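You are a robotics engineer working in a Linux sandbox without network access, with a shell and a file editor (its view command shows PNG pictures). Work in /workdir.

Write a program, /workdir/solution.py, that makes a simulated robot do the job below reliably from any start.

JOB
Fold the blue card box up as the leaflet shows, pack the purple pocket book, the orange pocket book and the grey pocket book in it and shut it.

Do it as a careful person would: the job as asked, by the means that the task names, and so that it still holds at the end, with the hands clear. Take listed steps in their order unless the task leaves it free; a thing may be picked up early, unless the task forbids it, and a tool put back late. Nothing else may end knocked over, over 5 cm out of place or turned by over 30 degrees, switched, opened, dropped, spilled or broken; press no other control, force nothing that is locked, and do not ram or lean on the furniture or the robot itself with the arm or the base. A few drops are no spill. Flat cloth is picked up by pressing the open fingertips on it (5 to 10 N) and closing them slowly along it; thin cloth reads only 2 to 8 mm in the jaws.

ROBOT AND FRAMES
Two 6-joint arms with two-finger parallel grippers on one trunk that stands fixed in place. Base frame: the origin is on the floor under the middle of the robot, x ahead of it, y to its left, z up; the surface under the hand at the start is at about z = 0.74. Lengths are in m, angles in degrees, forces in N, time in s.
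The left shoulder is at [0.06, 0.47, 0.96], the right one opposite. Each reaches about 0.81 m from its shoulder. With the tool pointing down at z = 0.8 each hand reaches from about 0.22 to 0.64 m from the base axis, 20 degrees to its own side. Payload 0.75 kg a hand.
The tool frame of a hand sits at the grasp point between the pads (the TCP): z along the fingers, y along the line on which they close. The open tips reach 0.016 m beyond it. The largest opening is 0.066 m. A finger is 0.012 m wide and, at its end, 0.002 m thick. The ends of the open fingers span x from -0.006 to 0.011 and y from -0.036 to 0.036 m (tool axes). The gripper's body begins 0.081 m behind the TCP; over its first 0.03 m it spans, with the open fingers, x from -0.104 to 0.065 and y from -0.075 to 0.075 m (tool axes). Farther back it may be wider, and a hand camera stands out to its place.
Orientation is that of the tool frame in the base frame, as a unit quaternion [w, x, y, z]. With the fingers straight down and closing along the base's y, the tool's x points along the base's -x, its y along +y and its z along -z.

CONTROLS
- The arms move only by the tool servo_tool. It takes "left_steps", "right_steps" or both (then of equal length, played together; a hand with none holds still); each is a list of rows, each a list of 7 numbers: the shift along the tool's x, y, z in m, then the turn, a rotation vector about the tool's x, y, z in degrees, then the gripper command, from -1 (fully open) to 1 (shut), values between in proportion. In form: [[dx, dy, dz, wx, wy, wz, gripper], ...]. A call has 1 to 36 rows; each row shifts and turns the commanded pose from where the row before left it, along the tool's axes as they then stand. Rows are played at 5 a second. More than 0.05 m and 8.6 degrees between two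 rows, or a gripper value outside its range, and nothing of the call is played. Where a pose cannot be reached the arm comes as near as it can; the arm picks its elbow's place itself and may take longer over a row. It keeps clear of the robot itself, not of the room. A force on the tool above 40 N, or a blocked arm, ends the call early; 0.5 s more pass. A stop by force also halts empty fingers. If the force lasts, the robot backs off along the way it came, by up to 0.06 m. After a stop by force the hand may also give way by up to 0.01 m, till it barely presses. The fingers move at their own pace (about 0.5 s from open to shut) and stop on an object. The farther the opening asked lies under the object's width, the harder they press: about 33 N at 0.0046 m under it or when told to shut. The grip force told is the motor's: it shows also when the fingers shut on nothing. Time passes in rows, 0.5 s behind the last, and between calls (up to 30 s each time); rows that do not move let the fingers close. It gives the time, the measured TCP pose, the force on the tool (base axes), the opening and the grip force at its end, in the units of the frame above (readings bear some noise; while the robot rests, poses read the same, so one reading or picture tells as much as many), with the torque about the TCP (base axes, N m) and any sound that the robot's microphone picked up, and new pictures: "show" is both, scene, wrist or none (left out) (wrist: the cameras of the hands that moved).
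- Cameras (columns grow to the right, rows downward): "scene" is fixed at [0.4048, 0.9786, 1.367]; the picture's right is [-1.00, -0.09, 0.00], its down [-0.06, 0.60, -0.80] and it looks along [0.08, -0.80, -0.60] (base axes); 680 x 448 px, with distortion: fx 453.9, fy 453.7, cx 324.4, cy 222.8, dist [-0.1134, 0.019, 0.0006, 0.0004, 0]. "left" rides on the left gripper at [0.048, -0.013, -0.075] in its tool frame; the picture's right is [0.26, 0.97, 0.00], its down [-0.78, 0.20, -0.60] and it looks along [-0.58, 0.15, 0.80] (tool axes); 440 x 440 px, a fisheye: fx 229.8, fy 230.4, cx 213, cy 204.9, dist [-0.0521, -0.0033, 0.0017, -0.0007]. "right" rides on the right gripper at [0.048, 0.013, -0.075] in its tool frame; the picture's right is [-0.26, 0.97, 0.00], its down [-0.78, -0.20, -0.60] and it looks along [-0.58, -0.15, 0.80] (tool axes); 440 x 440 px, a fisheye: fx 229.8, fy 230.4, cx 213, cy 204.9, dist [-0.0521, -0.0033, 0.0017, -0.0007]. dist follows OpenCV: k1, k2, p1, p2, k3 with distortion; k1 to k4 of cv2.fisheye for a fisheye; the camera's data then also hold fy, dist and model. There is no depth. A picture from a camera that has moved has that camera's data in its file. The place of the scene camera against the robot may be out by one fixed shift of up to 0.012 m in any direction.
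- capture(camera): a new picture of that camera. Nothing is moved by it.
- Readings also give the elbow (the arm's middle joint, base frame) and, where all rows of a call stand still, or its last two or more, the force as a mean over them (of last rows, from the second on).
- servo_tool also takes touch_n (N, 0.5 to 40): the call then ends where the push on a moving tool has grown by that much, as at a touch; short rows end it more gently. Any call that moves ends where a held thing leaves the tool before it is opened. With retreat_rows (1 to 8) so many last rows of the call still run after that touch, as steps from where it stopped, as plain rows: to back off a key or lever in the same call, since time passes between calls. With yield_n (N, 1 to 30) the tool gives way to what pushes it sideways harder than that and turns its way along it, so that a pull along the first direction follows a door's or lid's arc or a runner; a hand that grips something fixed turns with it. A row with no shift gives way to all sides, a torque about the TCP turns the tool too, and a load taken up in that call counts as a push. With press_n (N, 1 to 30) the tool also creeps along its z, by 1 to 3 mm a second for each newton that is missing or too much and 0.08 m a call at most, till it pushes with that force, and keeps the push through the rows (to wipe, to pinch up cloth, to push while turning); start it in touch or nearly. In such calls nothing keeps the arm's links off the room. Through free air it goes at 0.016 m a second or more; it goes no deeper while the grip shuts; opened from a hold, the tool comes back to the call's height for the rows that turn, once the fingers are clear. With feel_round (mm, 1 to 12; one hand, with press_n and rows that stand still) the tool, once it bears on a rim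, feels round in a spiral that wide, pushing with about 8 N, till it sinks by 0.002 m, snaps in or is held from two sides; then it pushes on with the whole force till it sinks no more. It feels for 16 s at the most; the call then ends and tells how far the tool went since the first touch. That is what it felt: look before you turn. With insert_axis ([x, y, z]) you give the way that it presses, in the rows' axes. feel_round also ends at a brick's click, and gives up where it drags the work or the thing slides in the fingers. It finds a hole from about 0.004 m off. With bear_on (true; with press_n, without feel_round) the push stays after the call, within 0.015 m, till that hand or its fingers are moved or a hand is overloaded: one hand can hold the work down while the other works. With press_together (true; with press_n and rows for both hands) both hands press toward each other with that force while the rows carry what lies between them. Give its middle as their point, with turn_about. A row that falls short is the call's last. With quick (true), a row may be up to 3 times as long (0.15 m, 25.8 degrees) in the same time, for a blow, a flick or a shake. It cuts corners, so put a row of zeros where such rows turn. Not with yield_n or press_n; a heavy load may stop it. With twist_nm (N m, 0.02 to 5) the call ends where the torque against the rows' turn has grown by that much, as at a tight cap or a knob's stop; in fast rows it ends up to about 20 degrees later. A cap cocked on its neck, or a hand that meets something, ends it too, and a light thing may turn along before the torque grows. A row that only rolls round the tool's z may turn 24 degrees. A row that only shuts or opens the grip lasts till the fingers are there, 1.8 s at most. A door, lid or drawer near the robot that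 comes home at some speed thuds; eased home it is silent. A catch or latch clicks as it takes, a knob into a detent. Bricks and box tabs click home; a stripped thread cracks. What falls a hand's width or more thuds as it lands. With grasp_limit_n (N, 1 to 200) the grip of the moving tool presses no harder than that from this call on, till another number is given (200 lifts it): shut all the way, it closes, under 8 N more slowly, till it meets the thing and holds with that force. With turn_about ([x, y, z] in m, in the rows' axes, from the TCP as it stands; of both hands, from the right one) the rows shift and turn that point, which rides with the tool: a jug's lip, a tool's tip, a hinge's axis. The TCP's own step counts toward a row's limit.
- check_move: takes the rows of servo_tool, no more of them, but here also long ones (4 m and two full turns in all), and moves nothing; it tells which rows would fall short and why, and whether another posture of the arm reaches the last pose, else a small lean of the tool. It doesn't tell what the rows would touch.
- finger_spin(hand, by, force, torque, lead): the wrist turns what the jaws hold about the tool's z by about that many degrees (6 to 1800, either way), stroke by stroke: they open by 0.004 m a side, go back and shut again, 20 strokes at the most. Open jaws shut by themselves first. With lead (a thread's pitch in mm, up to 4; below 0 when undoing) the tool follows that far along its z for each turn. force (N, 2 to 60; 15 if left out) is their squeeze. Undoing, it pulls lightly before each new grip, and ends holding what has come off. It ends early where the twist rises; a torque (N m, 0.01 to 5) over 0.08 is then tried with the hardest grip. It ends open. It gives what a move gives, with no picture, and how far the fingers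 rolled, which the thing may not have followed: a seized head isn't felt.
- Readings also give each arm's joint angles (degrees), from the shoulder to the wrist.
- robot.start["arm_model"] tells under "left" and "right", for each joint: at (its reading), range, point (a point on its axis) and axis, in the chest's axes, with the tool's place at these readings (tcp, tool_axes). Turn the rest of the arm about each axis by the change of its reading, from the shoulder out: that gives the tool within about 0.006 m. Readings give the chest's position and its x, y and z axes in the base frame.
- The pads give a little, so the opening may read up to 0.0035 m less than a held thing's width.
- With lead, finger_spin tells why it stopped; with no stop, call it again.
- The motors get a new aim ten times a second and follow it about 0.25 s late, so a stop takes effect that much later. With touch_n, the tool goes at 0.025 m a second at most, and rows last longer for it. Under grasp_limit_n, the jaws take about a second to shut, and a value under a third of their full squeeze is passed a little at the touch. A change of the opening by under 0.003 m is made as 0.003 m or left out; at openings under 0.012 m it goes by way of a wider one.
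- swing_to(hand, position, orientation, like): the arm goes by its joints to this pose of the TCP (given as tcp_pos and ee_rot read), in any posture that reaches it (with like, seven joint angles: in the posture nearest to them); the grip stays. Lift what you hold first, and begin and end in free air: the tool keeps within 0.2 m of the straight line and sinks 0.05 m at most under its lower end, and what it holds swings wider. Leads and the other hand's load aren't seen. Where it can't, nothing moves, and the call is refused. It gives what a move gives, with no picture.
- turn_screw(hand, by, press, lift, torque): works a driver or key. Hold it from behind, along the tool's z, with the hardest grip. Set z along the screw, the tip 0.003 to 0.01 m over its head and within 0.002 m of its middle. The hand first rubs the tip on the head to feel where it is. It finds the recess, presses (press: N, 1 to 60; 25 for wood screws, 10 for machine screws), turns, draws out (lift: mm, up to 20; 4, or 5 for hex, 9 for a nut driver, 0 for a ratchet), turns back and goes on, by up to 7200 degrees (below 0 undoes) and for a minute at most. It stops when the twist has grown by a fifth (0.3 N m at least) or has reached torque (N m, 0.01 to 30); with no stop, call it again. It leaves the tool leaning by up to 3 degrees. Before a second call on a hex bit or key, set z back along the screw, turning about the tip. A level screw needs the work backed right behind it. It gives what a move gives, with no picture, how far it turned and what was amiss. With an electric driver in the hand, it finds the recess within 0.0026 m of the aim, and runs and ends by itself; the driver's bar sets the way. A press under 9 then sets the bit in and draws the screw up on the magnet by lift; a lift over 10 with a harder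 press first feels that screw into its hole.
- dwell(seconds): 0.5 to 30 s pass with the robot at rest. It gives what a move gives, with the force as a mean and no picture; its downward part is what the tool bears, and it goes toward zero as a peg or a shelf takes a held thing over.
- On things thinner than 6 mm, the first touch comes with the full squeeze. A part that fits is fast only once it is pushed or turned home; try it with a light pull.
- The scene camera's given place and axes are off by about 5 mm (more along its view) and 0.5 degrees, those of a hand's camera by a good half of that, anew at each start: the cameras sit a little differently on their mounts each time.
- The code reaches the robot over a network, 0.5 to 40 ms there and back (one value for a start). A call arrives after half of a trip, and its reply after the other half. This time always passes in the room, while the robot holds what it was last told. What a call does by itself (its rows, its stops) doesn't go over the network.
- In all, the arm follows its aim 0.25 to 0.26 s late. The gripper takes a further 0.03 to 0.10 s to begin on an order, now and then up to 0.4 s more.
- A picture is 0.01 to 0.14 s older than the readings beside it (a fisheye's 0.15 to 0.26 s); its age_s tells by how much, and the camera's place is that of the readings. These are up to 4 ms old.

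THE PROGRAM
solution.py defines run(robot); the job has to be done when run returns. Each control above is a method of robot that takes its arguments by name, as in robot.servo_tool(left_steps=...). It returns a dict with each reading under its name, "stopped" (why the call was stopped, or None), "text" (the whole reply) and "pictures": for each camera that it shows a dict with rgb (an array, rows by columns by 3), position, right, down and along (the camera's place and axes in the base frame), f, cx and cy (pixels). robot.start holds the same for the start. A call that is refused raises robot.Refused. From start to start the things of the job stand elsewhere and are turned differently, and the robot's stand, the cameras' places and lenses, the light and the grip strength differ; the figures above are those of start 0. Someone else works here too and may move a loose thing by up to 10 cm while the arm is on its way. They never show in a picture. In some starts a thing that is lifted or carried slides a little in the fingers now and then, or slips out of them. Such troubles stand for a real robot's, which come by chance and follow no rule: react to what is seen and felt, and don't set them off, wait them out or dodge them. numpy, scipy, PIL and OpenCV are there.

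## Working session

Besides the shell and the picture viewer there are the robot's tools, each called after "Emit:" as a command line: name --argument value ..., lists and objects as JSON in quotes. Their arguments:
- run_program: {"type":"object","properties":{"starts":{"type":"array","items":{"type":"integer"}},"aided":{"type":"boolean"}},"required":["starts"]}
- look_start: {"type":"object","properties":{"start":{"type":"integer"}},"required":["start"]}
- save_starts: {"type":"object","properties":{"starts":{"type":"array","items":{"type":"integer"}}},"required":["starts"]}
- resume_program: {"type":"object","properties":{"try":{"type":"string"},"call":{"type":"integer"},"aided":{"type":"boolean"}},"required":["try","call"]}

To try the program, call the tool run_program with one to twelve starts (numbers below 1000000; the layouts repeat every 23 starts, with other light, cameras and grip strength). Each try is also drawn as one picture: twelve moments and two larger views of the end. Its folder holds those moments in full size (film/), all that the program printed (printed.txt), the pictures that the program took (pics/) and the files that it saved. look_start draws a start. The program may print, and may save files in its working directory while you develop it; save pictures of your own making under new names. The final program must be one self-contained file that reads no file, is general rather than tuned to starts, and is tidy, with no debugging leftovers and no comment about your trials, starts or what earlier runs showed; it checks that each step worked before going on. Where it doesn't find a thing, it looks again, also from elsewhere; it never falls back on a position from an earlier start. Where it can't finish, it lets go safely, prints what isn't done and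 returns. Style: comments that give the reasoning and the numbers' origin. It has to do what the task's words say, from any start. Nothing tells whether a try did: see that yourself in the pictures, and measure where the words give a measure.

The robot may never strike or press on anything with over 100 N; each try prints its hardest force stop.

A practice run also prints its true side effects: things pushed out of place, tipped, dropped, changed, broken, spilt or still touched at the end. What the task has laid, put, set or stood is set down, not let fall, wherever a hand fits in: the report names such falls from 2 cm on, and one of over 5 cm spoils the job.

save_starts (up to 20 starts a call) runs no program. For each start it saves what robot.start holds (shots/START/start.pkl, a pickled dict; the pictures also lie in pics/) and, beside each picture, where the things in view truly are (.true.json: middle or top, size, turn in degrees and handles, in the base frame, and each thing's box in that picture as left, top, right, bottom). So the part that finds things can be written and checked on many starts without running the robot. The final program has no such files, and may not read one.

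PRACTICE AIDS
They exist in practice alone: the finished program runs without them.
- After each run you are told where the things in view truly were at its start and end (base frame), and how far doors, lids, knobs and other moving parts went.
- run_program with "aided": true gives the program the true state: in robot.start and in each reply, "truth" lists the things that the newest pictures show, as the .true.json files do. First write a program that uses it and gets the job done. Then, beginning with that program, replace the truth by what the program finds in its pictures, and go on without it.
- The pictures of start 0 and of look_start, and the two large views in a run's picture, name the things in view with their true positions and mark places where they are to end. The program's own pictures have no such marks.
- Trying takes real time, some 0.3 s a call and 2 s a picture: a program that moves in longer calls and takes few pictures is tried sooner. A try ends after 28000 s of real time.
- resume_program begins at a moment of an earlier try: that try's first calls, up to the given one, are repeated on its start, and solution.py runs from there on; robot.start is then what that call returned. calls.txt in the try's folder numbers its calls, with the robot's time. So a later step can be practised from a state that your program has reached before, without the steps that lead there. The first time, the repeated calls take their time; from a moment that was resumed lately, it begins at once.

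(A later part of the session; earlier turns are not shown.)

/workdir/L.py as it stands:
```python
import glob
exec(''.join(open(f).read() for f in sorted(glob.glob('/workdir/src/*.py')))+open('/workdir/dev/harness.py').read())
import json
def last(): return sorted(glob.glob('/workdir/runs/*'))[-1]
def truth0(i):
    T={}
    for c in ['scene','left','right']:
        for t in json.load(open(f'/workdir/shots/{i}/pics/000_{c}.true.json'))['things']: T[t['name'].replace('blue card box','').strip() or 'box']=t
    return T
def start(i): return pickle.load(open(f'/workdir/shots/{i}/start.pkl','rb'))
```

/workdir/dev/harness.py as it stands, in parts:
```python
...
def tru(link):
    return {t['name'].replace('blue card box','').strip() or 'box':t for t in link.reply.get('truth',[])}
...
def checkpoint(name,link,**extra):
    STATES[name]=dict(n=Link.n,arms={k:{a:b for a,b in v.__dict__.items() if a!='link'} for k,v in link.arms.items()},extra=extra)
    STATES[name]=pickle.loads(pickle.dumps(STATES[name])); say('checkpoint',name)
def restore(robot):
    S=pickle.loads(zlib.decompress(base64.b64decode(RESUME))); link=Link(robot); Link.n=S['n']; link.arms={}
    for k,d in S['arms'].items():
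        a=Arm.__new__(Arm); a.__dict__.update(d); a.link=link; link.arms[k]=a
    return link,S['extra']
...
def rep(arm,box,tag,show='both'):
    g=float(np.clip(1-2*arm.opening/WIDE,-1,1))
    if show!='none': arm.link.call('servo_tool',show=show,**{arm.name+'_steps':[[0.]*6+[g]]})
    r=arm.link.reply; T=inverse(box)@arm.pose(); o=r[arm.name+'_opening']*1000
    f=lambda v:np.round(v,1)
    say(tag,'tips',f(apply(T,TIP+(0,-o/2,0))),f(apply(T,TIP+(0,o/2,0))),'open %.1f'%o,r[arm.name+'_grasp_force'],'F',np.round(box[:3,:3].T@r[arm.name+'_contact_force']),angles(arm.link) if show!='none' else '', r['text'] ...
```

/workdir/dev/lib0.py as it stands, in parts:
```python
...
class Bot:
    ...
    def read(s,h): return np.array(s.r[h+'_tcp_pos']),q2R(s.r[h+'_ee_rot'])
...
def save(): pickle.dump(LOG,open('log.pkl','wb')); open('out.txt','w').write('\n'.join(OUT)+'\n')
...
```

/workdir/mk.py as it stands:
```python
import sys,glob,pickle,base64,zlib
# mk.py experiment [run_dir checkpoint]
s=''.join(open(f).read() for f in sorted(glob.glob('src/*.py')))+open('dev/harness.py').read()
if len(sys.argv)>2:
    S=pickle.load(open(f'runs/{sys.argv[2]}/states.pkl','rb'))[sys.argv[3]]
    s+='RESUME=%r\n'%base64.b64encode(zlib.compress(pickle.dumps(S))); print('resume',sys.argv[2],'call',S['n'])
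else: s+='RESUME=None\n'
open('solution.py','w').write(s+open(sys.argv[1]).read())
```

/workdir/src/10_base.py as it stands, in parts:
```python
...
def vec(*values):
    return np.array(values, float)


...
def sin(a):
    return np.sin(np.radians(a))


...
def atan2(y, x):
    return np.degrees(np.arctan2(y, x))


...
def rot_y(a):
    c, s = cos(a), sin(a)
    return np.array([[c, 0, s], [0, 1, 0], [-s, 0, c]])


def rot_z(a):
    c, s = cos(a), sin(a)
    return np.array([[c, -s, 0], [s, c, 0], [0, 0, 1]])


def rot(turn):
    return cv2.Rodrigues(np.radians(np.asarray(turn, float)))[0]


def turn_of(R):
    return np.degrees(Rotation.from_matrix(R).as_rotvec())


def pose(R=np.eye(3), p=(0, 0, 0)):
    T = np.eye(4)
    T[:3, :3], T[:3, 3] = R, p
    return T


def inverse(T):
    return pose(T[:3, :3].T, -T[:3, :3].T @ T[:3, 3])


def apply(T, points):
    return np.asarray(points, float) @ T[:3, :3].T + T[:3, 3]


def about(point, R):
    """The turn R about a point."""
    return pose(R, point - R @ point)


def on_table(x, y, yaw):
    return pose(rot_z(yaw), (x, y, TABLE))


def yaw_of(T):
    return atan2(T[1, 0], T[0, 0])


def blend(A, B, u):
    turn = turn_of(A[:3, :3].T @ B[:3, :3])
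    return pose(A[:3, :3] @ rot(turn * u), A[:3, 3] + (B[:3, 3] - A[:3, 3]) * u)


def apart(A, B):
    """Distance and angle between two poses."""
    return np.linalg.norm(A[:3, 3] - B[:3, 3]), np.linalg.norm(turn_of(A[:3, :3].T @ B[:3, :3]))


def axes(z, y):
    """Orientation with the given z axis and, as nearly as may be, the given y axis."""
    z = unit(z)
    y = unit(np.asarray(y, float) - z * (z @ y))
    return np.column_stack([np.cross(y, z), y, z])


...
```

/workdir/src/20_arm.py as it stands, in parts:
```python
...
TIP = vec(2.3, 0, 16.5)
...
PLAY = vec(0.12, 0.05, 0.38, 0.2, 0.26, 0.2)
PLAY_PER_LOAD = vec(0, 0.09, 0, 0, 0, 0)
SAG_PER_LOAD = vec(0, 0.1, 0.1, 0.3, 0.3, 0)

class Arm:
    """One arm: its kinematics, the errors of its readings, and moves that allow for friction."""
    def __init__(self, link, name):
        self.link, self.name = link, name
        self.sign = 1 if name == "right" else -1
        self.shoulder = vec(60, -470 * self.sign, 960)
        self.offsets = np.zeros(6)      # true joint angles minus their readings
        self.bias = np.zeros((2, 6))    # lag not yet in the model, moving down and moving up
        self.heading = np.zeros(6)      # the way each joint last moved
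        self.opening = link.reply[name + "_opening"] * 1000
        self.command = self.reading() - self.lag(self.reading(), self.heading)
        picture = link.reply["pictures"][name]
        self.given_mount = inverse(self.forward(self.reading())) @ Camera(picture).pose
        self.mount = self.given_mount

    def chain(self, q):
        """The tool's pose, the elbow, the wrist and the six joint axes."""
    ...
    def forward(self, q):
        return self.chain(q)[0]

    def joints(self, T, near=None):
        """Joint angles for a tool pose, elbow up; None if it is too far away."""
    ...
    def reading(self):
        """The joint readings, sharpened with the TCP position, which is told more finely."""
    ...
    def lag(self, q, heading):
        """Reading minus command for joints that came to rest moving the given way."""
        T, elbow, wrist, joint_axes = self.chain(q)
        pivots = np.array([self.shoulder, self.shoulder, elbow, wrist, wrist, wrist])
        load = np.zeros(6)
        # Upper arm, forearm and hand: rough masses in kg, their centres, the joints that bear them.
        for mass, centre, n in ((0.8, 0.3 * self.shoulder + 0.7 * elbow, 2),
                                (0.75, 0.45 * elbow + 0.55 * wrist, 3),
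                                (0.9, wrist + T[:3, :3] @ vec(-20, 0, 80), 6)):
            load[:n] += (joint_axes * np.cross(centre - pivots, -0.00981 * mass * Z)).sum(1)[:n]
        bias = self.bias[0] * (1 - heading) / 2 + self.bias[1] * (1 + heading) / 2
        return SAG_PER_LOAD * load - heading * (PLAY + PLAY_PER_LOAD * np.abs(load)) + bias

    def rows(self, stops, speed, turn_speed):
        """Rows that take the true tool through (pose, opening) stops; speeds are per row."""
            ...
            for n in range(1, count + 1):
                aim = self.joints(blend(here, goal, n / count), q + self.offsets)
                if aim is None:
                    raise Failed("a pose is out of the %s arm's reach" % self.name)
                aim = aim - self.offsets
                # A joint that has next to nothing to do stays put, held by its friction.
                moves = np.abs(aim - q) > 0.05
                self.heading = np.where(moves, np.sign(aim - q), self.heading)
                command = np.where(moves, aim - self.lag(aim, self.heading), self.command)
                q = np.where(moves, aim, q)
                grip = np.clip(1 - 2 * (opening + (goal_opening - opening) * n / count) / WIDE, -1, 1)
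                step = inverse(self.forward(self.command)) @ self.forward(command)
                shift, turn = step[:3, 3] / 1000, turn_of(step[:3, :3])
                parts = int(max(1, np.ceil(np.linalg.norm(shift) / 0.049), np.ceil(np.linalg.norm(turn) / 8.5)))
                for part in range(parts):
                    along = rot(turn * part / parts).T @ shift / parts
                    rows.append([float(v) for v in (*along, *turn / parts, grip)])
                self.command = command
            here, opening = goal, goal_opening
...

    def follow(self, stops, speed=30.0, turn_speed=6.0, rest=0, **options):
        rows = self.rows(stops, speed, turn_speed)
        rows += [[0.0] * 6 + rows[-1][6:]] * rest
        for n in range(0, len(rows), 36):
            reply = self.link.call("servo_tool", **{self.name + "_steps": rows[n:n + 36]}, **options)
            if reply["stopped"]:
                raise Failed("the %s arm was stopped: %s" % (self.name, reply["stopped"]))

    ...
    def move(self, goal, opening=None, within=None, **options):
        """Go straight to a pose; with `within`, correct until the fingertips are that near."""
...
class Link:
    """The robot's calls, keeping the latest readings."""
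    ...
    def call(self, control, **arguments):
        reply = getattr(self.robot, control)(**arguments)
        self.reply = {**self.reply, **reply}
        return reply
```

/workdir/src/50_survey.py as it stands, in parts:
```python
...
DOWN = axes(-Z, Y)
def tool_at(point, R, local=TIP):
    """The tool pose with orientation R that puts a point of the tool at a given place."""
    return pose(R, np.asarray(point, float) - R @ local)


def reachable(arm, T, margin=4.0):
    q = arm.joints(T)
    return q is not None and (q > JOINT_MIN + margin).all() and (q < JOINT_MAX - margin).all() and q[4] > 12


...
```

```bash
cd /workdir && cat > dev/e9.py <<'EOF'
def main(robot):
    link=Link(robot); rng=np.random.default_rng(1); D=[]
    for name in ('left','right'):
        a=Arm(link,name); a.lag=lambda q,h:np.zeros(6); a.command=a.reading(); q0=a.command.copy(); home=a.forward(q0)
        def go(q,rest=3):
            A,B=a.forward(a.command),a.forward(q); d,an=apart(A,B); n=int(max(1,np.ceil(d/40),np.ceil(an/8))); rows=[]
            for k in range(n):
                s=inverse(blend(A,B,k/n))@blend(A,B,(k+1)/n); rows.append([*map(float,s[:3,3]/1000),*map(float,turn_of(s[:3,:3])),0.])
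            a.command=q; rows+=[[0.]*7]*rest
            for k in range(0,len(rows),36): r=link.call('servo_tool',**{name+'_steps':rows[k:k+36]})
            assert not r['stopped'],r['text']
            return r
        k=0; sg=1 if name=='left' else -1
        while k<24:
            p=vec(rng.uniform(300,560),sg*rng.uniform(150,520),rng.uniform(850,900))
            R=rot_z(atan2(*(p-a.shoulder)[1::-1]))@rot((rng.uniform(-45,45),rng.uniform(-50,30),0))@rot_z(rng.uniform(-70,70))@DOWN
            T=pose(R,p)
            if not reachable(a,T,10): continue
            q=a.joints(T); k+=1; go(q-2.5,0)
            r=go(q); d=dict(name=name,q0=q0,q=q,up=a.reading(),Fup=r[name+'_mean force'],Mup=r[name+'_torque'])
            go(q+3,0); r=go(q); d.update(dn=a.reading(),Fdn=r[name+'_mean force'],Mdn=r[name+'_torque']); D.append(d)
        go(q0)
        if name=='left': go(a.joints(pose(DOWN,(350,450,1000))))
    pickle.dump(D,open('id.pkl','wb'))
EOF
python3 mk.py dev/e9.py
```

```text
(no output)
```

Emit:
run_program --starts '[4,30]'

```text
start 4: the program ran to its end; ended at 155 s after 98 calls; force stops 0; side effects: none; picture: runs/014_start4/film.png
truly, at the start (base frame, m): blue card box middle [0.367, 0.157, 0.741], turned -74.0 degrees; purple pocket book middle [0.413, -0.101, 0.748], turned 72.0 degrees; blue card box inside top [0.369, 0.157, 0.743], turned -74.0 degrees; orange pocket book middle [0.335, -0.221, 0.748], turned 152.0 degrees; grey pocket book middle [0.337, -0.456, 0.748], turned 105.0 degrees; blue card box right front ear middle [0.318, 0.006, 0.741], turned to -0.0 degrees (shut 90.0, open 0.0); blue card box right side middle [0.404, 0.031, 0.741], turned to 0.0 degrees (shut 90.0, open 0.0); blue card box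 front wall middle [0.283, 0.132, 0.741], turned to -0.0 degrees (shut 90.0, open 0.0); blue card box wall top middle [0.256, 0.124, 0.741], turned to -0.0 degrees (shut 90.0, open 0.0); blue card box inner wall middle [0.231, 0.117, 0.741], turned to -0.0 degrees (shut 90.0, open 0.0); blue card box right back ear middle [0.488, 0.056, 0.741], turned to 0.0 degrees (shut 90.0, open 0.0); blue card box back wall middle [0.452, 0.182, 0.741], turned to -0.0 degrees (shut 90.0, open 0.0); blue card box left front ear middle [0.244, 0.257, 0.741], turned to -0.0 degrees (shut 90.0, open 0.0); blue card box left side middle [0.33, 0.282, 0.741], turned to 0.0 degrees (shut 90.0, open 0.0); letter i block middle [0.245, -0.217, 0.752], turned -88.0 degrees; blue card box right lid wing middle [0.568, 0.091, 0.741], turned to 0.0 degrees (shut 90.0, open 0.0)
truly, at the end (base frame, m): blue card box middle [0.367, 0.157, 0.741], turned -74.0 degrees; purple pocket book middle [0.413, -0.101, 0.748], turned 72.0 degrees; blue card box inside top [0.369, 0.157, 0.743], turned -74.0 degrees; orange pocket book middle [0.335, -0.221, 0.748], turned 152.0 degrees; grey pocket book middle [0.337, -0.456, 0.748], turned 105.0 degrees; blue card box left back ear middle [0.415, 0.307, 0.741], turned to 0.0 degrees (shut 90.0, open 0.0); blue card box left side middle [0.33, 0.282, 0.741], turned to 0.0 degrees (shut 90.0, open 0.0); letter i block middle [0.245, -0.217, 0.752], turned -88.0 degrees; blue card box left lid wing middle [0.501, 0.321, 0.741], turned to 0.0 degrees (shut 90.0, open 0.0); blue card box left front ear middle [0.244, 0.257, 0.741], turned to -0.0 degrees (shut 90.0, open 0.0); letter r block middle [0.466, -0.393, 0.752], turned -95.0 degrees; blue card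 box right front ear middle [0.318, 0.006, 0.741], turned to -0.0 degrees (shut 90.0, open 0.0); blue card box right side middle [0.404, 0.031, 0.741], turned to 0.0 degrees (shut 90.0, open 0.0); blue card box back wall middle [0.452, 0.182, 0.741], turned to -0.0 degrees (shut 90.0, open 0.0); star block middle [0.536, -0.401, 0.752], turned -94.0 degrees; blue card box lid middle [0.532, 0.205, 0.741], turned to -0.0 degrees (shut 90.0, open 0.0)
truly, parts that move: blue card box right front ear turns from 90 (shut) to 0 (open) degrees: -0 at the start, -0 to -0 on the way, -0 at the end; blue card box right side turns from 90 (shut) to 0 (open) degrees: 0 at the start, 0 to 0 on the way, 0 at the end; blue card box front wall turns from 90 (shut) to 0 (open) degrees: -0 at the start, -0 to -0 on the way, -0 at the end; blue card box wall top turns from 90 (shut) to 0 (open) degrees: -0 at the start, -0 to -0 on the way, -0 at the end; blue card box inner wall turns from 90 (shut) to 0 (open) degrees: -0 at the start, -0 to -0 on the way, -0 at the end; blue card box right back ear turns from 90 (shut) to 0 (open) degrees: 0 at the start, 0 to 0 on the way, 0 at the end; blue card box back wall turns from 90 (shut) to 0 (open) degrees: -0 at the start, -0 to -0 on the way, -0 at the end; blue card box left front ear turns from 90 (shut) to 0 (open) degrees: -0 at the start, -0 to -0 on the way, -0 at the end
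Traceback (most recent call last):
  File "solution.py", line 556, in run
    try: main(robot)
         ~~~~^^^^^^^
  File "solution.py", line 569, in main
    a=Arm(link,name); a.lag=lambda q,h:np.zeros(6); a.command=a.reading(); q0=a.command.copy(); home=a.forward(q0)
  File "solution.py", line 538, in _arm_init
    _ai(self,link,name); link.__dict__.setdefault('arms',{})[name]=self
    ~~~^^^^^^^^^^^^^^^^
  File "solution.py", line 147, in __init__
    picture = link.reply["pictures"][name]
              ~~~~~~~~~~~~~~~~~~~~~~^^^^^^
KeyError: 'right'

start 30: the program ran to its end; ended at 156 s after 98 calls; force stops 0; side effects: none; picture: runs/014_start30/film.png
truly, at the start (base frame, m): blue card box middle [0.369, 0.185, 0.741], turned -92.0 degrees; purple pocket book middle [0.474, -0.189, 0.748], turned 77.0 degrees; blue card box inside top [0.37, 0.185, 0.743], turned -92.0 degrees; orange pocket book middle [0.512, -0.097, 0.748], turned -109.0 degrees; grey pocket book middle [0.293, -0.083, 0.748], turned -123.0 degrees; blue card box left side middle [0.373, 0.316, 0.741], turned to 0.0 degrees (shut 90.0, open 0.0); blue card box left back ear middle [0.461, 0.313, 0.741], turned to 0.0 degrees (shut 90.0, open 0.0); blue card box back wall middle [0.457, 0.182, 0.741], turned to -0.0 degrees (shut 90.0, open 0.0); blue card box front wall middle [0.28, 0.188, 0.741], turned to -0.0 degrees (shut 90.0, open 0.0); blue card box left front ear middle [0.283, 0.319, 0.741], turned to -0.0 degrees (shut 90.0, open 0.0); blue card box wall top middle [0.253, 0.189, 0.741], turned to -0.0 degrees (shut 90.0, open 0.0); blue card box left lid wing middle [0.547, 0.299, 0.741], turned to 0.0 degrees (shut 90.0, open 0.0); blue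 card box lid middle [0.54, 0.18, 0.741], turned to -0.0 degrees (shut 90.0, open 0.0); blue card box inner wall middle [0.226, 0.19, 0.741], turned to -0.0 degrees (shut 90.0, open 0.0); blue card box right side middle [0.365, 0.055, 0.741], turned to 0.0 degrees (shut 90.0, open 0.0); blue card box right back ear middle [0.452, 0.052, 0.741], turned to 0.0 degrees (shut 90.0, open 0.0)
truly, at the end (base frame, m): blue card box middle [0.369, 0.185, 0.741], turned -92.0 degrees; purple pocket book middle [0.474, -0.189, 0.748], turned 77.0 degrees; blue card box inside top [0.37, 0.185, 0.743], turned -92.0 degrees; orange pocket book middle [0.512, -0.097, 0.748], turned -109.0 degrees; grey pocket book middle [0.293, -0.083, 0.748], turned -123.0 degrees; blue card box left side middle [0.373, 0.316, 0.741], turned to 0.0 degrees (shut 90.0, open 0.0); blue card box left front ear middle [0.283, 0.319, 0.741], turned to -0.0 degrees (shut 90.0, open 0.0); blue card box left back ear middle [0.461, 0.313, 0.741], turned to 0.0 degrees (shut 90.0, open 0.0); letter i block middle [0.269, -0.209, 0.752], turned -84.0 degrees; blue card box right front ear middle [0.275, 0.058, 0.741], turned to -0.0 degrees (shut 90.0, open 0.0); blue card box left lid wing middle [0.547, 0.299, 0.741], turned to 0.0 degrees (shut 90.0, open 0.0); blue card box right side middle [0.365, 0.055, 0.741], turned to 0.0 degrees (shut 90.0, open 0.0); blue card box front wall middle [0.28, 0.188, 0.741], turned to -0.0 degrees (shut 90.0, open 0.0); blue card box wall top middle [0.253, 0.189, 0.741], turned to -0.0 degrees (shut 90.0, open 0.0); blue card box inner wall middle [0.226, 0.19, 0.741], turned to -0.0 degrees (shut 90.0, open 0.0); blue card box back wall middle [0.457, 0.182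, 0.741], turned to -0.0 degrees (shut 90.0, open 0.0)
truly, parts that move: blue card box left side turns from 90 (shut) to 0 (open) degrees: 0 at the start, 0 to 0 on the way, 0 at the end; blue card box left back ear turns from 90 (shut) to 0 (open) degrees: 0 at the start, 0 to 0 on the way, 0 at the end; blue card box back wall turns from 90 (shut) to 0 (open) degrees: -0 at the start, -0 to -0 on the way, -0 at the end; blue card box front wall turns from 90 (shut) to 0 (open) degrees: -0 at the start, -0 to -0 on the way, -0 at the end; blue card box left front ear turns from 90 (shut) to 0 (open) degrees: -0 at the start, -0 to -0 on the way, -0 at the end; blue card box wall top turns from 90 (shut) to 0 (open) degrees: -0 at the start, -0 to -0 on the way, -0 at the end; blue card box left lid wing turns from 90 (shut) to 0 (open) degrees: 0 at the start, 0 to 0 on the way, 0 at the end; blue card box lid turns from 90 (shut) to 0 (open) degrees: -0 at the start, -0 to -0 on the way, -0 at the end
Traceback (most recent call last):
  File "solution.py", line 556, in run
    try: main(robot)
         ~~~~^^^^^^^
  File "solution.py", line 569, in main
    a=Arm(link,name); a.lag=lambda q,h:np.zeros(6); a.command=a.reading(); q0=a.command.copy(); home=a.forward(q0)
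  File "solution.py", line 538, in _arm_init
    _ai(self,link,name); link.__dict__.setdefault('arms',{})[name]=self
    ~~~^^^^^^^^^^^^^^^^
  File "solution.py", line 147, in __init__
    picture = link.reply["pictures"][name]
              ~~~~~~~~~~~~~~~~~~~~~~^^^^^^
KeyError: 'right'
```

```bash
cd /workdir && cat > idfit.py <<'EOF'
from L import *
from scipy.optimize import least_squares
class R: pass
def load(d):
    log=pickle.load(open(f'runs/{d}/log.pkl','rb'))
    r=R(); r.start=start(4); link=Link(r); a=Arm(link,'left'); D=[]
    for e in log[:96]:
        rows=e['kw']['left_steps']
        if len(rows)>=3 and not np.any(rows[-3:]):
            link.reply=e['r']; D.append((e['arms']['left']['cmd'],a.reading(),np.array(e['r']['left_mean force']),np.array(e['r']['left_torque'])))
    return a,D
def grav(a,q):
    T,elbow,wrist,ax=a.chain(q); piv=np.array([a.shoulder,a.shoulder,elbow,wrist,wrist,wrist]); load=np.zeros(6)
    for mass,centre,n in ((0.8,0.3*a.shoulder+0.7*elbow,2),(0.75,0.45*elbow+0.55*wrist,3),(0.9,wrist+T[:3,:3]@vec(-20,0,80),6)):
        load[:n]+=(ax*np.cross(centre-piv,-0.00981*mass*Z)).sum(1)[:n]
    return load
if __name__=='__main__':
  for d in ['014_start4','014_start30']:
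    a,D=load(d)
    for u,v in list(zip(D[::2],D[1::2]))[:12]:
        print((v[1]-u[1])/2,(v[1]+u[1])/2-u[0],grav(a,u[0])[1:5],((v[2]-u[2])/2).round(1),((v[2]+u[2])/2).round(1))
EOF
python3 idfit.py
```

```text
[0.1  0.59 0.34 0.19 0.2  0.  ] [ 0.26  0.21 -0.02  1.05 -0.59 -0.16] [ 5.64  2.58  0.32 -0.29] [-0.3 -0.5 -2.6] [ 0.4 -0.1 -1. ]
[0.04 0.8  0.39 0.14 0.19 0.15] [ 0.    0.79  0.08  0.75  0.22 -0.31] [ 9.07  3.54 -0.44 -0.15] [ 0.4  0.2 -2. ] [ 0.9  0.1 -0.9]
[ 0.06  0.63  0.39  0.16  0.05 -0.25] [-0.24  0.1   0.2   0.92  0.15 -0.99] [ 5.37  3.29 -0.1   0.13] [ 0.1 -0.1 -2.4] [ 0.7 -0.2 -0.8]
[ 0.2   0.73  0.29 -0.05  0.14  0.3 ] [ 0.04  0.75  0.04  1.44  0.73 -0.9 ] [ 6.74  3.37 -0.11  0.12] [ 0.3  0.  -2.8] [ 1.1  0.3 -0.7]
[-0.05  0.81  0.22  0.2   0.31 -0.1 ] [ 0.11  0.15 -0.05  0.41 -0.05 -0.14] [ 7.83  3.51  0.4  -0.06] [ 0.3 -0.5 -2.3] [ 0.3 -0.5 -0.4]
[ 0.17  0.5   0.37  0.25  0.06 -0.05] [-0.1   0.32  0.21  0.84  0.32 -1.01] [ 4.89  2.58 -0.24 -0.2 ] [-0.2 -0.2 -2.4] [ 0.3 -0.  -1.1]
[0.1  0.71 0.29 0.03 0.19 0.1 ] [-0.04  0.23  0.19  0.78  0.03 -0.42] [7.04 3.7  0.1  0.25] [ 0.2 -0.1 -2.3] [ 0.7 -0.2 -1.1]
[0.18 0.41 0.4  0.26 0.13 0.1 ] [-0.27 -0.16  0.11  0.04 -0.79  0.12] [ 2.71  2.65  0.34 -0.33] [-0.8 -0.8 -2.3] [ 0.3 -0.1 -0.5]
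[0.02 0.82 0.28 0.26 0.19 0.1 ] [ 0.14 -0.07  0.35  0.14 -0.25  0.06] [ 8.01  3.35  0.32 -0.2 ] [ 0.1 -0.5 -2.4] [ 0.2 -0.6 -0.7]
[0.06 0.93 0.22 0.15 0.43 0.1 ] [ 0.1   0.01  0.34  0.11 -0.22  0.05] [ 8.41  3.54  0.14 -0.09] [ 0.2 -0.4 -2.2] [ 0.5 -0.8 -0.4]
[0.05 0.39 0.47 0.01 0.01 0.3 ] [-0.   -0.56  0.23  0.07 -0.46  0.2 ] [ 3.88  2.26  0.32 -0.47] [-0.9 -0.2 -2.6] [ 0.  -0.3 -0.8]
[0.01 0.75 0.56 0.15 0.11 0.05] [-0.07  0.81  0.09  0.96  0.38 -0.56] [ 8.98  3.54 -0.34 -0.13] [ 0.5  0.4 -2.3] [ 0.8 -0.1 -0.6]
[ 0.15  0.3   0.49  0.35  0.2  -0.05] [-0.09  0.25 -0.16  0.3  -0.25 -0.01] [ 5.64  2.58  0.32 -0.29] [-0.7 -0.3 -2.4] [ 0.4 -0.2 -0.9]
[0.02 0.68 0.6  0.11 0.01 0.1 ] [-0.09  0.43  0.12  0.28 -0.06 -0.26] [ 9.07  3.54 -0.44 -0.15] [ 1.6  0.  -2.2] [ 2.  -0.3 -0.8]
[0.11 0.62 0.41 0.2  0.15 0.25] [-0.09  0.33 -0.03  0.08 -0.26 -0.19] [ 5.37  3.29 -0.1   0.13] [-0.1  0.2 -2.4] [ 0.5 -0.3 -0.9]
[ 0.15  0.57  0.59  0.31 -0.03  0.05] [ 0.04  0.53  0.05  0.89  0.54 -0.65] [ 6.74  3.37 -0.11  0.12] [-0.   0.1 -2.7] [ 0.2  0.3 -0.8]
[0.12 0.72 0.43 0.01 0.28 0.35] [ 0.3   0.49 -0.32 -0.07  0.42  0.11] [ 7.83  3.51  0.4  -0.06] [ 0.1 -0.3 -2.5] [ 0.1 -0.4 -1. ]
[0.03 0.5  0.21 0.03 0.41 0.15] [ 0.01  0.24 -0.12  0.23  0.16 -0.41] [ 4.89  2.58 -0.24 -0.2 ] [-0.2  0.  -2.2] [ 0.3 -0.1 -0.9]
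[0.02 0.92 0.12 0.11 0.4  0.2 ] [ 0.12  0.24 -0.06 -0.07  0.1   0.18] [7.04 3.7  0.1  0.25] [-0.2 -0.2 -2.5] [ 0.6 -0.3 -0.8]
[-0.11  0.82  0.03 -0.16 -0.06  0.25] [-0.22 -0.62  0.13  0.43 -0.12 -0.33] [ 2.71  2.65  0.34 -0.33] [-0.7 -0.7 -2.1] [-0.  -0.  -0.8]
[-0.01  0.93  0.05  0.1   0.28  0.1 ] [-0.17  0.14  0.47 -0.32 -0.16 -0.04] [ 8.01  3.35  0.32 -0.2 ] [ 0.3 -0.8 -2. ] [ 0.4 -0.8 -0.7]
[-0.2   0.53  0.66  0.25  0.15  0.  ] [ 0.09  0.41  0.22 -0.38 -0.11  0.35] [ 8.41  3.54  0.14 -0.09] [-0.2 -0.  -2.4] [ 0.5 -0.8 -0.7]
[0.29 0.67 0.39 0.1  0.35 0.45] [-0.57 -0.17  0.13 -0.81 -0.2   0.15] [ 3.88  2.26  0.32 -0.47] [-0.9 -0.4 -2.8] [ 0.3 -0.3 -1.1]
[ 0.01  1.17 -0.05  0.16  0.41  0.3 ] [-0.03  0.66 -0.33  0.17  0.35 -0.01] [ 8.98  3.54 -0.34 -0.13] [ 0.1  0.1 -2.3] [ 0.8  0.  -0.6]
```

```bash
cd /workdir && cat > idfit2.py <<'EOF'
from idfit import *
for d in ['014_start4','014_start30']:
    log=pickle.load(open(f'runs/{d}/log.pkl','rb')); a,D=load(d)
    E=[e for e in log[:96] if len(e['kw']['left_steps'])>=3 and not np.any(e['kw']['left_steps'][-3:])]
    def model(x,i):
        e=E[i]; c=e['arms']['left']['cmd']; s=1 if i%2==0 else -1
        C=about(vec(400,350,1000),rot(x[3:6]))@a.forward(c); C[:3,3]+=x[:3]
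        qc=a.joints(C,c); G=grav(a,qc)
        return qc+x[6:12]*G-s*(x[12:18]+x[18:24]*np.abs(G))
    def f(x,full=False):
        out=[];o2=[]
        for i,e in enumerate(E):
            q=model(x,i); T=a.forward(q); r=e['r']; w=r['left_ee_rot']
            out.append(np.r_[T[:3,3]-np.array(r['left_tcp_pos'])*1000,turn_of(T[:3,:3].T@Rotation.from_quat([*w[1:],w[0]]).as_matrix()),q-np.delete(r['left_joint angles'],2)])
        out=np.array(out)
        if full: return out
        return np.r_[(out/np.r_[[.3]*3,[.2]*9]).ravel(),x[:3]/30,x[3:6]/10,x[6:]/1]
    x=least_squares(f,np.zeros(24)).x
    print(d,'cmd0',x[:6],'\n sag',x[6:12].round(3),'\n play',x[12:18],'perload',x[18:].round(3),'\n rms',f(x,True).std(0))
    # force
    A=[];B=[]
    for i,e in enumerate(E):
        q=model(x,i);T,el,wr,ax=a.chain(q);piv=np.array([a.shoulder,a.shoulder,el,wr,wr,wr]); s=1 if i%2==0 else -1
        Jt=np.c_[np.cross(ax,(T[:3,3]-piv)/1000),ax]
        tau=Jt@np.r_[e['r']['left_mean force'],e['r']['left_torque']]
        A.append(np.r_[s*tau,grav(a,q)[1:3]])
    A=np.array(A); print(((A[::2]+A[1::2])/2)[:8])
EOF
python3 idfit2.py
```

```text
014_start4 cmd0 [-0.29 -0.04  4.76 -1.19 -0.76 -0.11] 
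 sag [-0.    0.14  0.12  0.52  0.23  0.3 ] 
 play [0.07 0.37 0.41 0.19 0.16 0.03] perload [ 0.    0.05 -0.03 -0.19  0.02  0.3 ] 
 rms [0.81 0.7  0.75 0.14 0.19 0.15 0.12 0.18 0.29 0.26 0.25 0.31]
[[-0.05 -0.98 -0.64 -0.35  0.15 -0.04  5.63  2.56]
 [ 0.09 -1.02 -0.45  0.17  0.08 -0.01  9.08  3.51]
 [ 0.   -0.94 -0.65  0.06 -0.06 -0.05  5.34  3.28]
 [-0.04 -1.33 -0.82  0.17 -0.02  0.02  6.74  3.32]
 [-0.02 -1.13 -0.53 -0.24  0.05 -0.03  7.81  3.5 ]
 [-0.06 -0.72 -0.5   0.12  0.1  -0.05  4.88  2.55]
 [ 0.04 -1.05 -0.64 -0.04 -0.07 -0.03  7.02  3.68]
 [-0.08 -0.67 -0.77 -0.32  0.13 -0.05  2.68  2.65]]
014_start30 cmd0 [ 0.89  0.07  4.69 -0.63 -0.88 -0.05] 
 sag [ 0.    0.11  0.13  0.55 -0.22 -0.23] 
 play [0.04 0.22 0.08 0.19 0.26 0.21] perload [-0.    0.07  0.09 -0.25 -0.48 -0.09] 
 rms [1.18 1.05 0.93 0.14 0.16 0.15 0.17 0.28 0.33 0.31 0.26 0.38]
[[ 0.07 -0.94 -0.75 -0.38  0.05 -0.06  5.64  2.57]
 [ 0.21 -0.98 -0.17  0.11  0.3   0.01  9.09  3.52]
 [ 0.04 -1.   -0.83  0.08 -0.16 -0.07  5.36  3.28]
 [ 0.02 -1.31 -0.89  0.13 -0.02 -0.03  6.75  3.34]
 [ 0.04 -1.25 -0.67 -0.27 -0.01 -0.05  7.83  3.49]
 [-0.05 -0.7  -0.53  0.12 -0.   -0.03  4.89  2.57]
 [-0.05 -1.17 -0.8  -0.1  -0.14 -0.05  7.03  3.69]
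 [-0.05 -0.61 -0.67 -0.28  0.07 -0.05  2.7   2.64]]
```

```bash
cd /workdir && ls runs/011_start4/pics | grep left.png | tr '\n' ' '; python3 - <<'EOF'
from L import *
from PIL import Image
log=pickle.load(open('runs/011_start4/log.pkl','rb'))
ims=[e['r']['pictures']['left']['rgb'] for e in log if 'left' in e['r'].get('pictures',{})][:3]
ims=[cv2.resize(np.asarray(i)[120:300,70:370],None,fx=3,fy=3,interpolation=cv2.INTER_CUBIC) for i in ims]
Image.fromarray(np.vstack(ims)).save('v/a.png')
EOF
```

```text
020_left.png 026_left.png 030_left.png 032_left.png 052_left.png 
```

View /workdir/v/a.png

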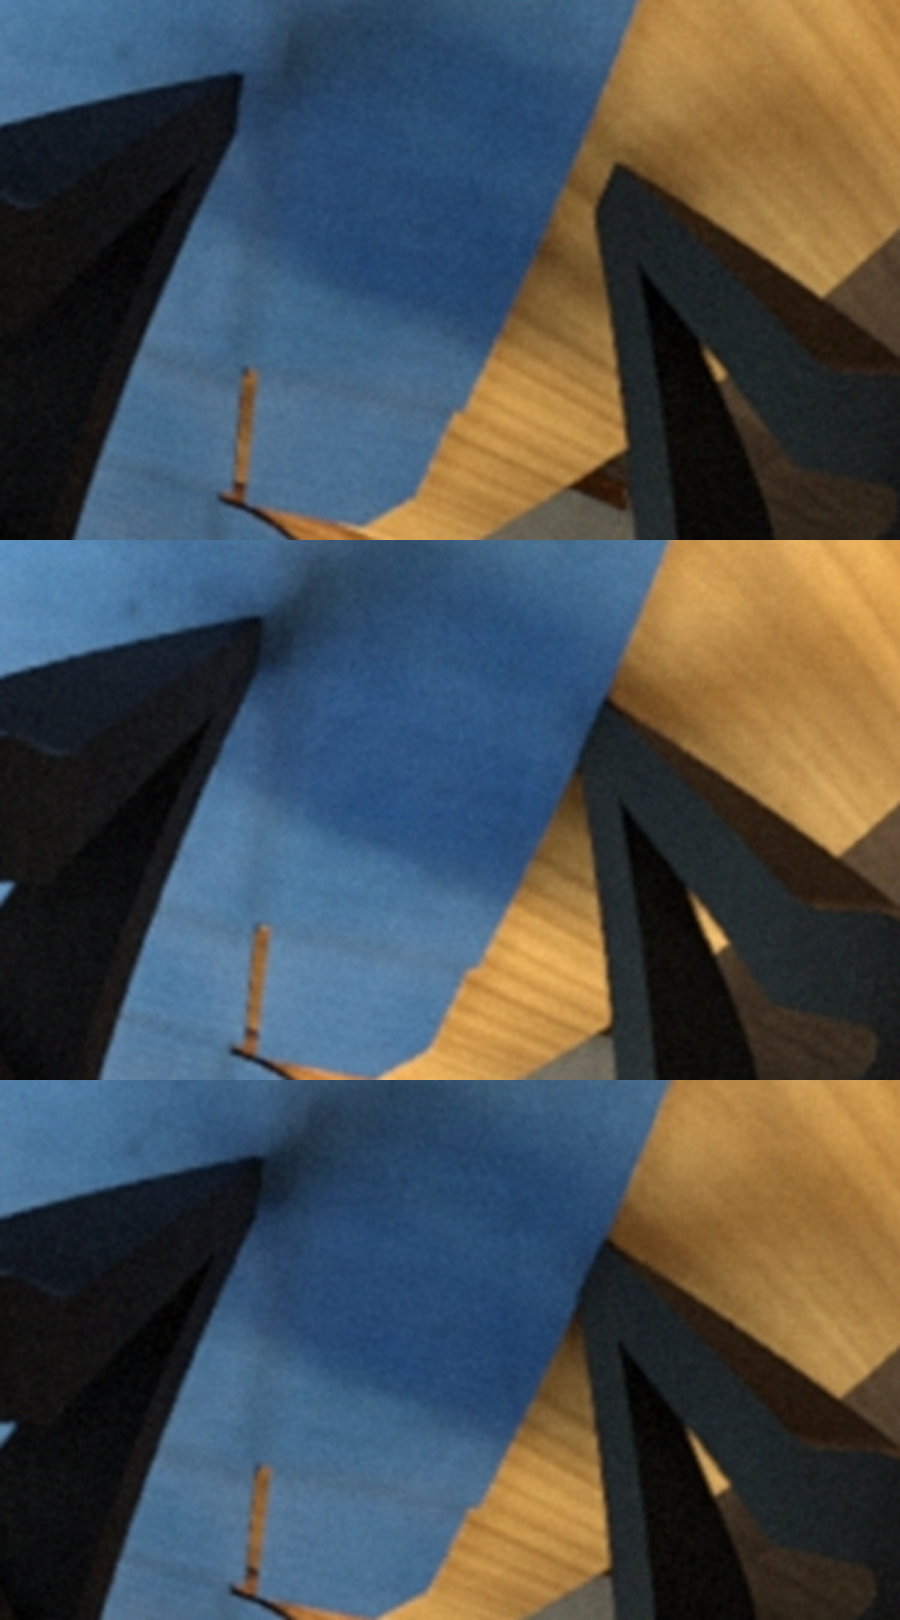

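```bash
cd /workdir && python3 - <<'EOF'
s=open('src/20_arm.py').read()
s=s.replace("SAG_PER_LOAD = vec(0, 0.1, 0.1, 0.3, 0.3, 0)","SAG_PER_LOAD = vec(0.25, 0.12, 0.12, 0.3, 0.3, 0)")
s=s.replace("""        self.opening = link.reply""","""        self.push = np.zeros(3)         # the force that the fingertips are to exert, in N
        self.opening = link.reply""")
s=s.replace("""picture = link.reply["pictures"][name]""","""picture = link.robot.start["pictures"][name]""")
s=s.replace("""        load = np.zeros(6)
        # Upper""","""        load = (joint_axes * np.cross(apply(T, TIP) - pivots, -self.push / 1000)).sum(1)
        # Upper""")
s=s.replace("""    def follow(self, stops, speed=30.0, turn_speed=6.0, rest=0, **options):
""","""    def follow(self, stops, speed=30.0, turn_speed=6.0, rest=0, push=(0, 0, 0), **options):
        self.push = np.asarray(push, float)
""")
s=s.replace("command = np.where(moves, aim - self.lag(aim, self.heading), self.command)\n                q = np.where(moves, aim, q)","q = np.where(moves, aim, q)\n                command = q - self.lag(q, self.heading)")
open('src/20_arm.py','w').write(s)
s=open('dev/harness.py').read()
s=s.replace("a.__dict__.update(d);","a.push=np.zeros(3); a.__dict__.update(d);")
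open('dev/harness.py','w').write(s)
EOF
cat > dev/e8.py <<'EOF'
def main(robot):
    link,ex=restore(robot); L=link.arms['left']; box=ex['box']
    for s in (1,-1):
        def P(x,z,phi,o):
            R=rot_y(-s*phi)@axes(-Z,-X)
            return box@tool_at((s*x,0,z),R,TIP+(0,s*o/2,0))
        p0=-1.8; zc=2.5; F=(0,0,-20)
        L.move(P(102,60,p0,58),58); L.move(P(102,6,p0,58),within=0.7); rep(L,box,'above','none')
        L.follow([(P(102,3,p0,58),None)],speed=1,rest=1); rep(L,box,'z','none')
        L.follow([(P(102,zc,p0,58),None)],rest=1,push=F); rep(L,box,'push','none')
        for o in (52,47): L.follow([(P(102,zc,p0,53),o)],speed=1,rest=2,push=F); rep(L,box,'o','none')
        for phi in (10,20,30,40,50): L.follow([(P(102,zc+1.5*sin(phi),phi,51),46-phi/10)],turn_speed=4,push=F); rep(L,box,'phi%d'%phi,'scene')
        L.follow([(P(102,5,50,64),64)],rest=3); rep(L,box,'open')
        L.move(P(92,60,20,64)); link.call('dwell',seconds=10); rep(L,box,'later','scene')
EOF
python3 mk.py dev/e8.py 007_start4 cal
```

```text
resume 007_start4 call 16
```

Emit:
resume_program --try "007_start4" --call 16 --aided true

```text
start 4: the program ran to its end; ended at 97 s after 47 calls; force stops 0; side effects: none; picture: runs/015_start4/film.png
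truly, at the start (base frame, m): blue card box middle [0.367, 0.157, 0.741], turned -74.0 degrees; purple pocket book middle [0.413, -0.101, 0.748], turned 72.0 degrees; blue card box inside top [0.369, 0.157, 0.743], turned -74.0 degrees; orange pocket book middle [0.335, -0.221, 0.748], turned 152.0 degrees; grey pocket book middle [0.337, -0.456, 0.748], turned 105.0 degrees; blue card box right front ear middle [0.318, 0.006, 0.741], turned to -0.0 degrees (shut 90.0, open 0.0); blue card box right side middle [0.404, 0.031, 0.741], turned to 0.0 degrees (shut 90.0, open 0.0); blue card box front wall middle [0.283, 0.132, 0.741], turned to -0.0 degrees (shut 90.0, open 0.0); blue card box wall top middle [0.256, 0.124, 0.741], turned to -0.0 degrees (shut 90.0, open 0.0); blue card box inner wall middle [0.231, 0.117, 0.741], turned to -0.0 degrees (shut 90.0, open 0.0); blue card box right back ear middle [0.488, 0.056, 0.741], turned to 0.0 degrees (shut 90.0, open 0.0); blue card box back wall middle [0.452, 0.182, 0.741], turned to -0.0 degrees (shut 90.0, open 0.0); blue card box left front ear middle [0.244, 0.257, 0.741], turned to -0.0 degrees (shut 90.0, open 0.0); blue card box left side middle [0.33, 0.282, 0.741], turned to 0.0 degrees (shut 90.0, open 0.0); letter i block middle [0.245, -0.217, 0.752], turned -88.0 degrees; blue card box right lid wing middle [0.568, 0.091, 0.741], turned to 0.0 degrees (shut 90.0, open 0.0)
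truly, at the end (base frame, m): blue card box middle [0.37, 0.155, 0.742], turned -74.0 degrees; purple pocket book middle [0.413, -0.101, 0.748], turned 72.0 degrees; blue card box inside top [0.372, 0.155, 0.743], turned -74.0 degrees; orange pocket book middle [0.335, -0.221, 0.748], turned 152.0 degrees; grey pocket book middle [0.337, -0.456, 0.748], turned 105.0 degrees; blue card box left side middle [0.334, 0.28, 0.742], turned to 0.1 degrees (shut 90.0, open 0.0); blue card box left back ear middle [0.418, 0.305, 0.742], turned to 0.1 degrees (shut 90.0, open 0.0); blue card box left front ear middle [0.247, 0.255, 0.742], turned to 0.3 degrees (shut 90.0, open 0.0); blue card box front wall middle [0.285, 0.13, 0.742], turned to 0.1 degrees (shut 90.0, open 0.0); blue card box back wall middle [0.455, 0.179, 0.742], turned to 0.0 degrees (shut 90.0, open 0.0); blue card box wall top middle [0.259, 0.122, 0.742], turned to -0.0 degrees (shut 90.0, open 0.0); blue card box left lid wing middle [0.504, 0.318, 0.742], turned to 0.0 degrees (shut 90.0, open 0.0); blue card box inner wall middle [0.233, 0.115, 0.742], turned to -0.0 degrees (shut 90.0, open 0.0); blue card box lid middle [0.535, 0.203, 0.742], turned to -0.0 degrees (shut 90.0, open 0.0); blue card box right side middle [0.407, 0.029, 0.742], turned to 0.1 degrees (shut 90.0, open 0.0); blue card box right back ear middle [0.491, 0.054, 0.742], turned to 0.0 degrees (shut 90.0, open 0.0)
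truly, parts that move: blue card box right front ear turns from 90 (shut) to 0 (open) degrees: -0 at the start, -0 to -0 on the way, 0 at the end; blue card box right side turns from 90 (shut) to 0 (open) degrees: 0 at the start, 0 to 12.8 on the way, 0.1 at the end; blue card box front wall turns from 90 (shut) to 0 (open) degrees: -0 at the start, -0 to 0.1 on the way, 0.1 at the end; blue card box wall top turns from 90 (shut) to 0 (open) degrees: -0 at the start, -0 to -0 on the way, -0 at the end; blue card box inner wall turns from 90 (shut) to 0 (open) degrees: -0 at the start, -0 to -0 on the way, -0 at the end; blue card box right back ear turns from 90 (shut) to 0 (open) degrees: 0 at the start, 0 to 0 on the way, 0 at the end; blue card box back wall turns from 90 (shut) to 0 (open) degrees: -0 at the start, -0 to -0 on the way, 0 at the end; blue card box left front ear turns from 90 (shut) to 0 (open) degrees: -0 at the start, -0 to 0.3 on the way, 0.3 at the end
```

```bash
cd /workdir && cat $(ls -d runs/*|tail -1)/out.txt
```

```text
#22 above tips [160.4  -1.6   3. ] [101.6  -1.3   5. ] open 58.9 0.0 F [-8. -4.  2.]  
#23 z tips [161.9  -0.5   2.2] [103.   -0.6   3.9] open 58.9 0.0 F [-8. -4.  3.]  
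#24 push tips [161.4  -0.7   1.4] [102.6  -0.7   3.1] open 58.8 0.2 F [ 3.  0. 12.]  
#25 o tips [155.3  -0.6   1.3] [103.4  -0.7   2.9] open 51.9 0.7 F [ 8.  4. 10.]  
#26 o tips [153.6  -0.7   1.4] [104.8  -0.8   2.9] open 48.8 6.0 F [10.  3.  9.]  
#28 phi10 tips [152.   -0.5  11.8] [104.7  -0.6   3.4] open 48.1 8.9 F [9. 3. 7.] RS=12.8 | box [0.367, 0.158, 0.741] -74 tilt 0 
#30 phi20 tips [146.3  -1.7  17.7] [105.3  -1.2   3. ] open 43.5 0.0 F [8. 2. 8.]  | box [0.367, 0.16, 0.741] -74 tilt 0 
#32 phi30 tips [142.9  -1.7  24.7] [105.3  -1.4   3.4] open 43.3 0.1 F [7. 2. 6.]  | box [0.367, 0.16, 0.741] -74 tilt 0 
#34 phi40 tips [138.6  -1.5  31.4] [105.4  -1.4   3.7] open 43.2 0.0 F [6. 3. 4.]  | box [0.367, 0.16, 0.741] -74 tilt 0 
#36 phi50 tips [129.7  -2.1  33.8] [104.1  -2.    3.9] open 39.3 0.0 F [ 2. -0.  7.]  | box [0.366, 0.161, 0.741] -74 tilt 0 
#38 open tips [143.7  -0.9  56.2] [102.6  -0.7   6.8] open 64.3 0.0 F [-1. -0. -4.]  | box [0.366, 0.163, 0.742] -74 tilt 0 
#41 later tips [152.5   0.2  82.3] [92.1 -0.  60.3] open 64.3 0.1 F [-6. -3.  0.]  | box [0.366, 0.163, 0.742] -74 tilt 0 
#44 above tips [-101.8    0.1    5.7] [-160.1    0.1    3.8] open 58.3 0.1 F [1. 1. 3.]  
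#45 z tips [-101.2    0.6    4.5] [-160.     0.4    2.6] open 58.8 1.7 F [-4. -2. 11.]  
#46 push tips [-101.4    0.7    4.3] [-160.1    0.5    2.5] open 58.7 1.0 F [-4. -2. 17.]  
#47 o tips [-106.3    1.     3.8] [-158.8    0.8    2.5] open 52.5 4.2 F [-9. -4. 22.]  
#48 o tips [-108.9    1.     3.5] [-157.     0.9    2.4] open 48.1 3.5 F [-7. -3. 19.]  
#50 phi10 tips [-109.2    1.3    2.9] [-153.     0.9   10.7] open 44.5 0.1 F [-7. -2.  7.]  | box [0.367, 0.16, 0.741] -74 tilt 0 
#52 phi20 tips [-107.3    1.     3.3] [-149.5    0.7   18.8] open 44.9 0.0 F [-6. -2.  6.]  | box [0.368, 0.159, 0.741] -74 tilt 0 
#54 phi30 tips [-106.3    1.     3.6] [-145.1    1.    25.9] open 44.7 0.0 F [-7. -2.  6.]  | box [0.368, 0.158, 0.741] -74 tilt 0 
#56 phi40 tips [-105.7    0.6    4.4] [-137.7    0.5   30.7] open 41.4 0.0 F [-5. -2.  3.]  | box [0.368, 0.157, 0.741] -74 tilt 0 
#58 phi50 tips [-104.     0.9    4.8] [-130.9    0.9   36.4] open 41.5 0.0 F [-6. -3.  4.]  | box [0.368, 0.157, 0.741] -74 tilt 0 
#60 open tips [-102.5    1.1    6. ] [-143.7    1.1   55.6] open 64.5 0.1 F [ 6.  3. -4.]  | box [0.37, 0.155, 0.742] -74 tilt 0 
#63 later tips [-91.2  -0.3  60.6] [-151.8   -0.2   82.6] open 64.5 0.1 F [ 5.  3. -3.]  | box [0.37, 0.155, 0.742] -74 tilt 0 
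```

```bash
cd /workdir && python3 - <<'EOF'
s=open('src/20_arm.py').read()
s=s.replace("SAG_PER_LOAD = vec(0.25, 0.12, 0.12, 0.3, 0.3, 0)","SAG_PER_LOAD = vec(0, 0.1, 0.1, 0.3, 0.3, 0)\nGIVE = vec(0.5, 0.22, 0.25, 0.6, 0.6, 0)")
s=s.replace("""        load = (joint_axes * np.cross(apply(T, TIP) - pivots, -self.push / 1000)).sum(1)
""","""        contact = (joint_axes * np.cross(apply(T, TIP) - pivots, -self.push / 1000)).sum(1)
        load = np.zeros(6)
""")
s=s.replace("return SAG_PER_LOAD * load - heading * (PLAY + PLAY_PER_LOAD * np.abs(load)) + bias","return SAG_PER_LOAD * load + GIVE * contact - heading * (PLAY + PLAY_PER_LOAD * np.abs(load + contact)) + bias")
open('src/20_arm.py','w').write(s)
EOF
cat > dev/e8.py <<'EOF'
def main(robot):
    link,ex=restore(robot); L=link.arms['left']; box=ex['box']
    for s in (1,-1):
        def P(x,z,phi,o):
            R=rot_y(-s*phi)@axes(-Z,-X)
            return box@tool_at((s*x,0,z),R,TIP+(0,s*o/2,0))
        p0=-2.4; zc=2.8; F=(0,0,-20)
        L.move(P(102,60,p0,58),58); L.move(P(102,6,p0,58),within=0.7); rep(L,box,'above','none')
        L.follow([(P(102,3,p0,58),None)],speed=1,rest=1); rep(L,box,'z','none')
        L.follow([(P(102,zc,p0,58),None)],rest=1,push=F); rep(L,box,'push','none')
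        L.follow([(P(102,zc,p0,52),46)],speed=1,rest=1,push=F); rep(L,box,'o','none')
        L.follow([(P(102,zc+1.5*sin(phi),phi,51),46-phi/10) for phi in (10,20,30,40,50)],turn_speed=5,push=F); rep(L,box,'lifted','scene')
        L.follow([(P(102,5,50,64),64)],rest=3); rep(L,box,'open')
        L.move(P(92,60,20,64)); rep(L,box,'later','scene')
        t=tru(link)['box']; box=on_table(*(np.array(t['centre'][:2])*1000),yaw_of(box))
    checkpoint('lifted',link,box=box)
EOF
python3 mk.py dev/e8.py 007_start4 cal
```

```text
resume 007_start4 call 16
```

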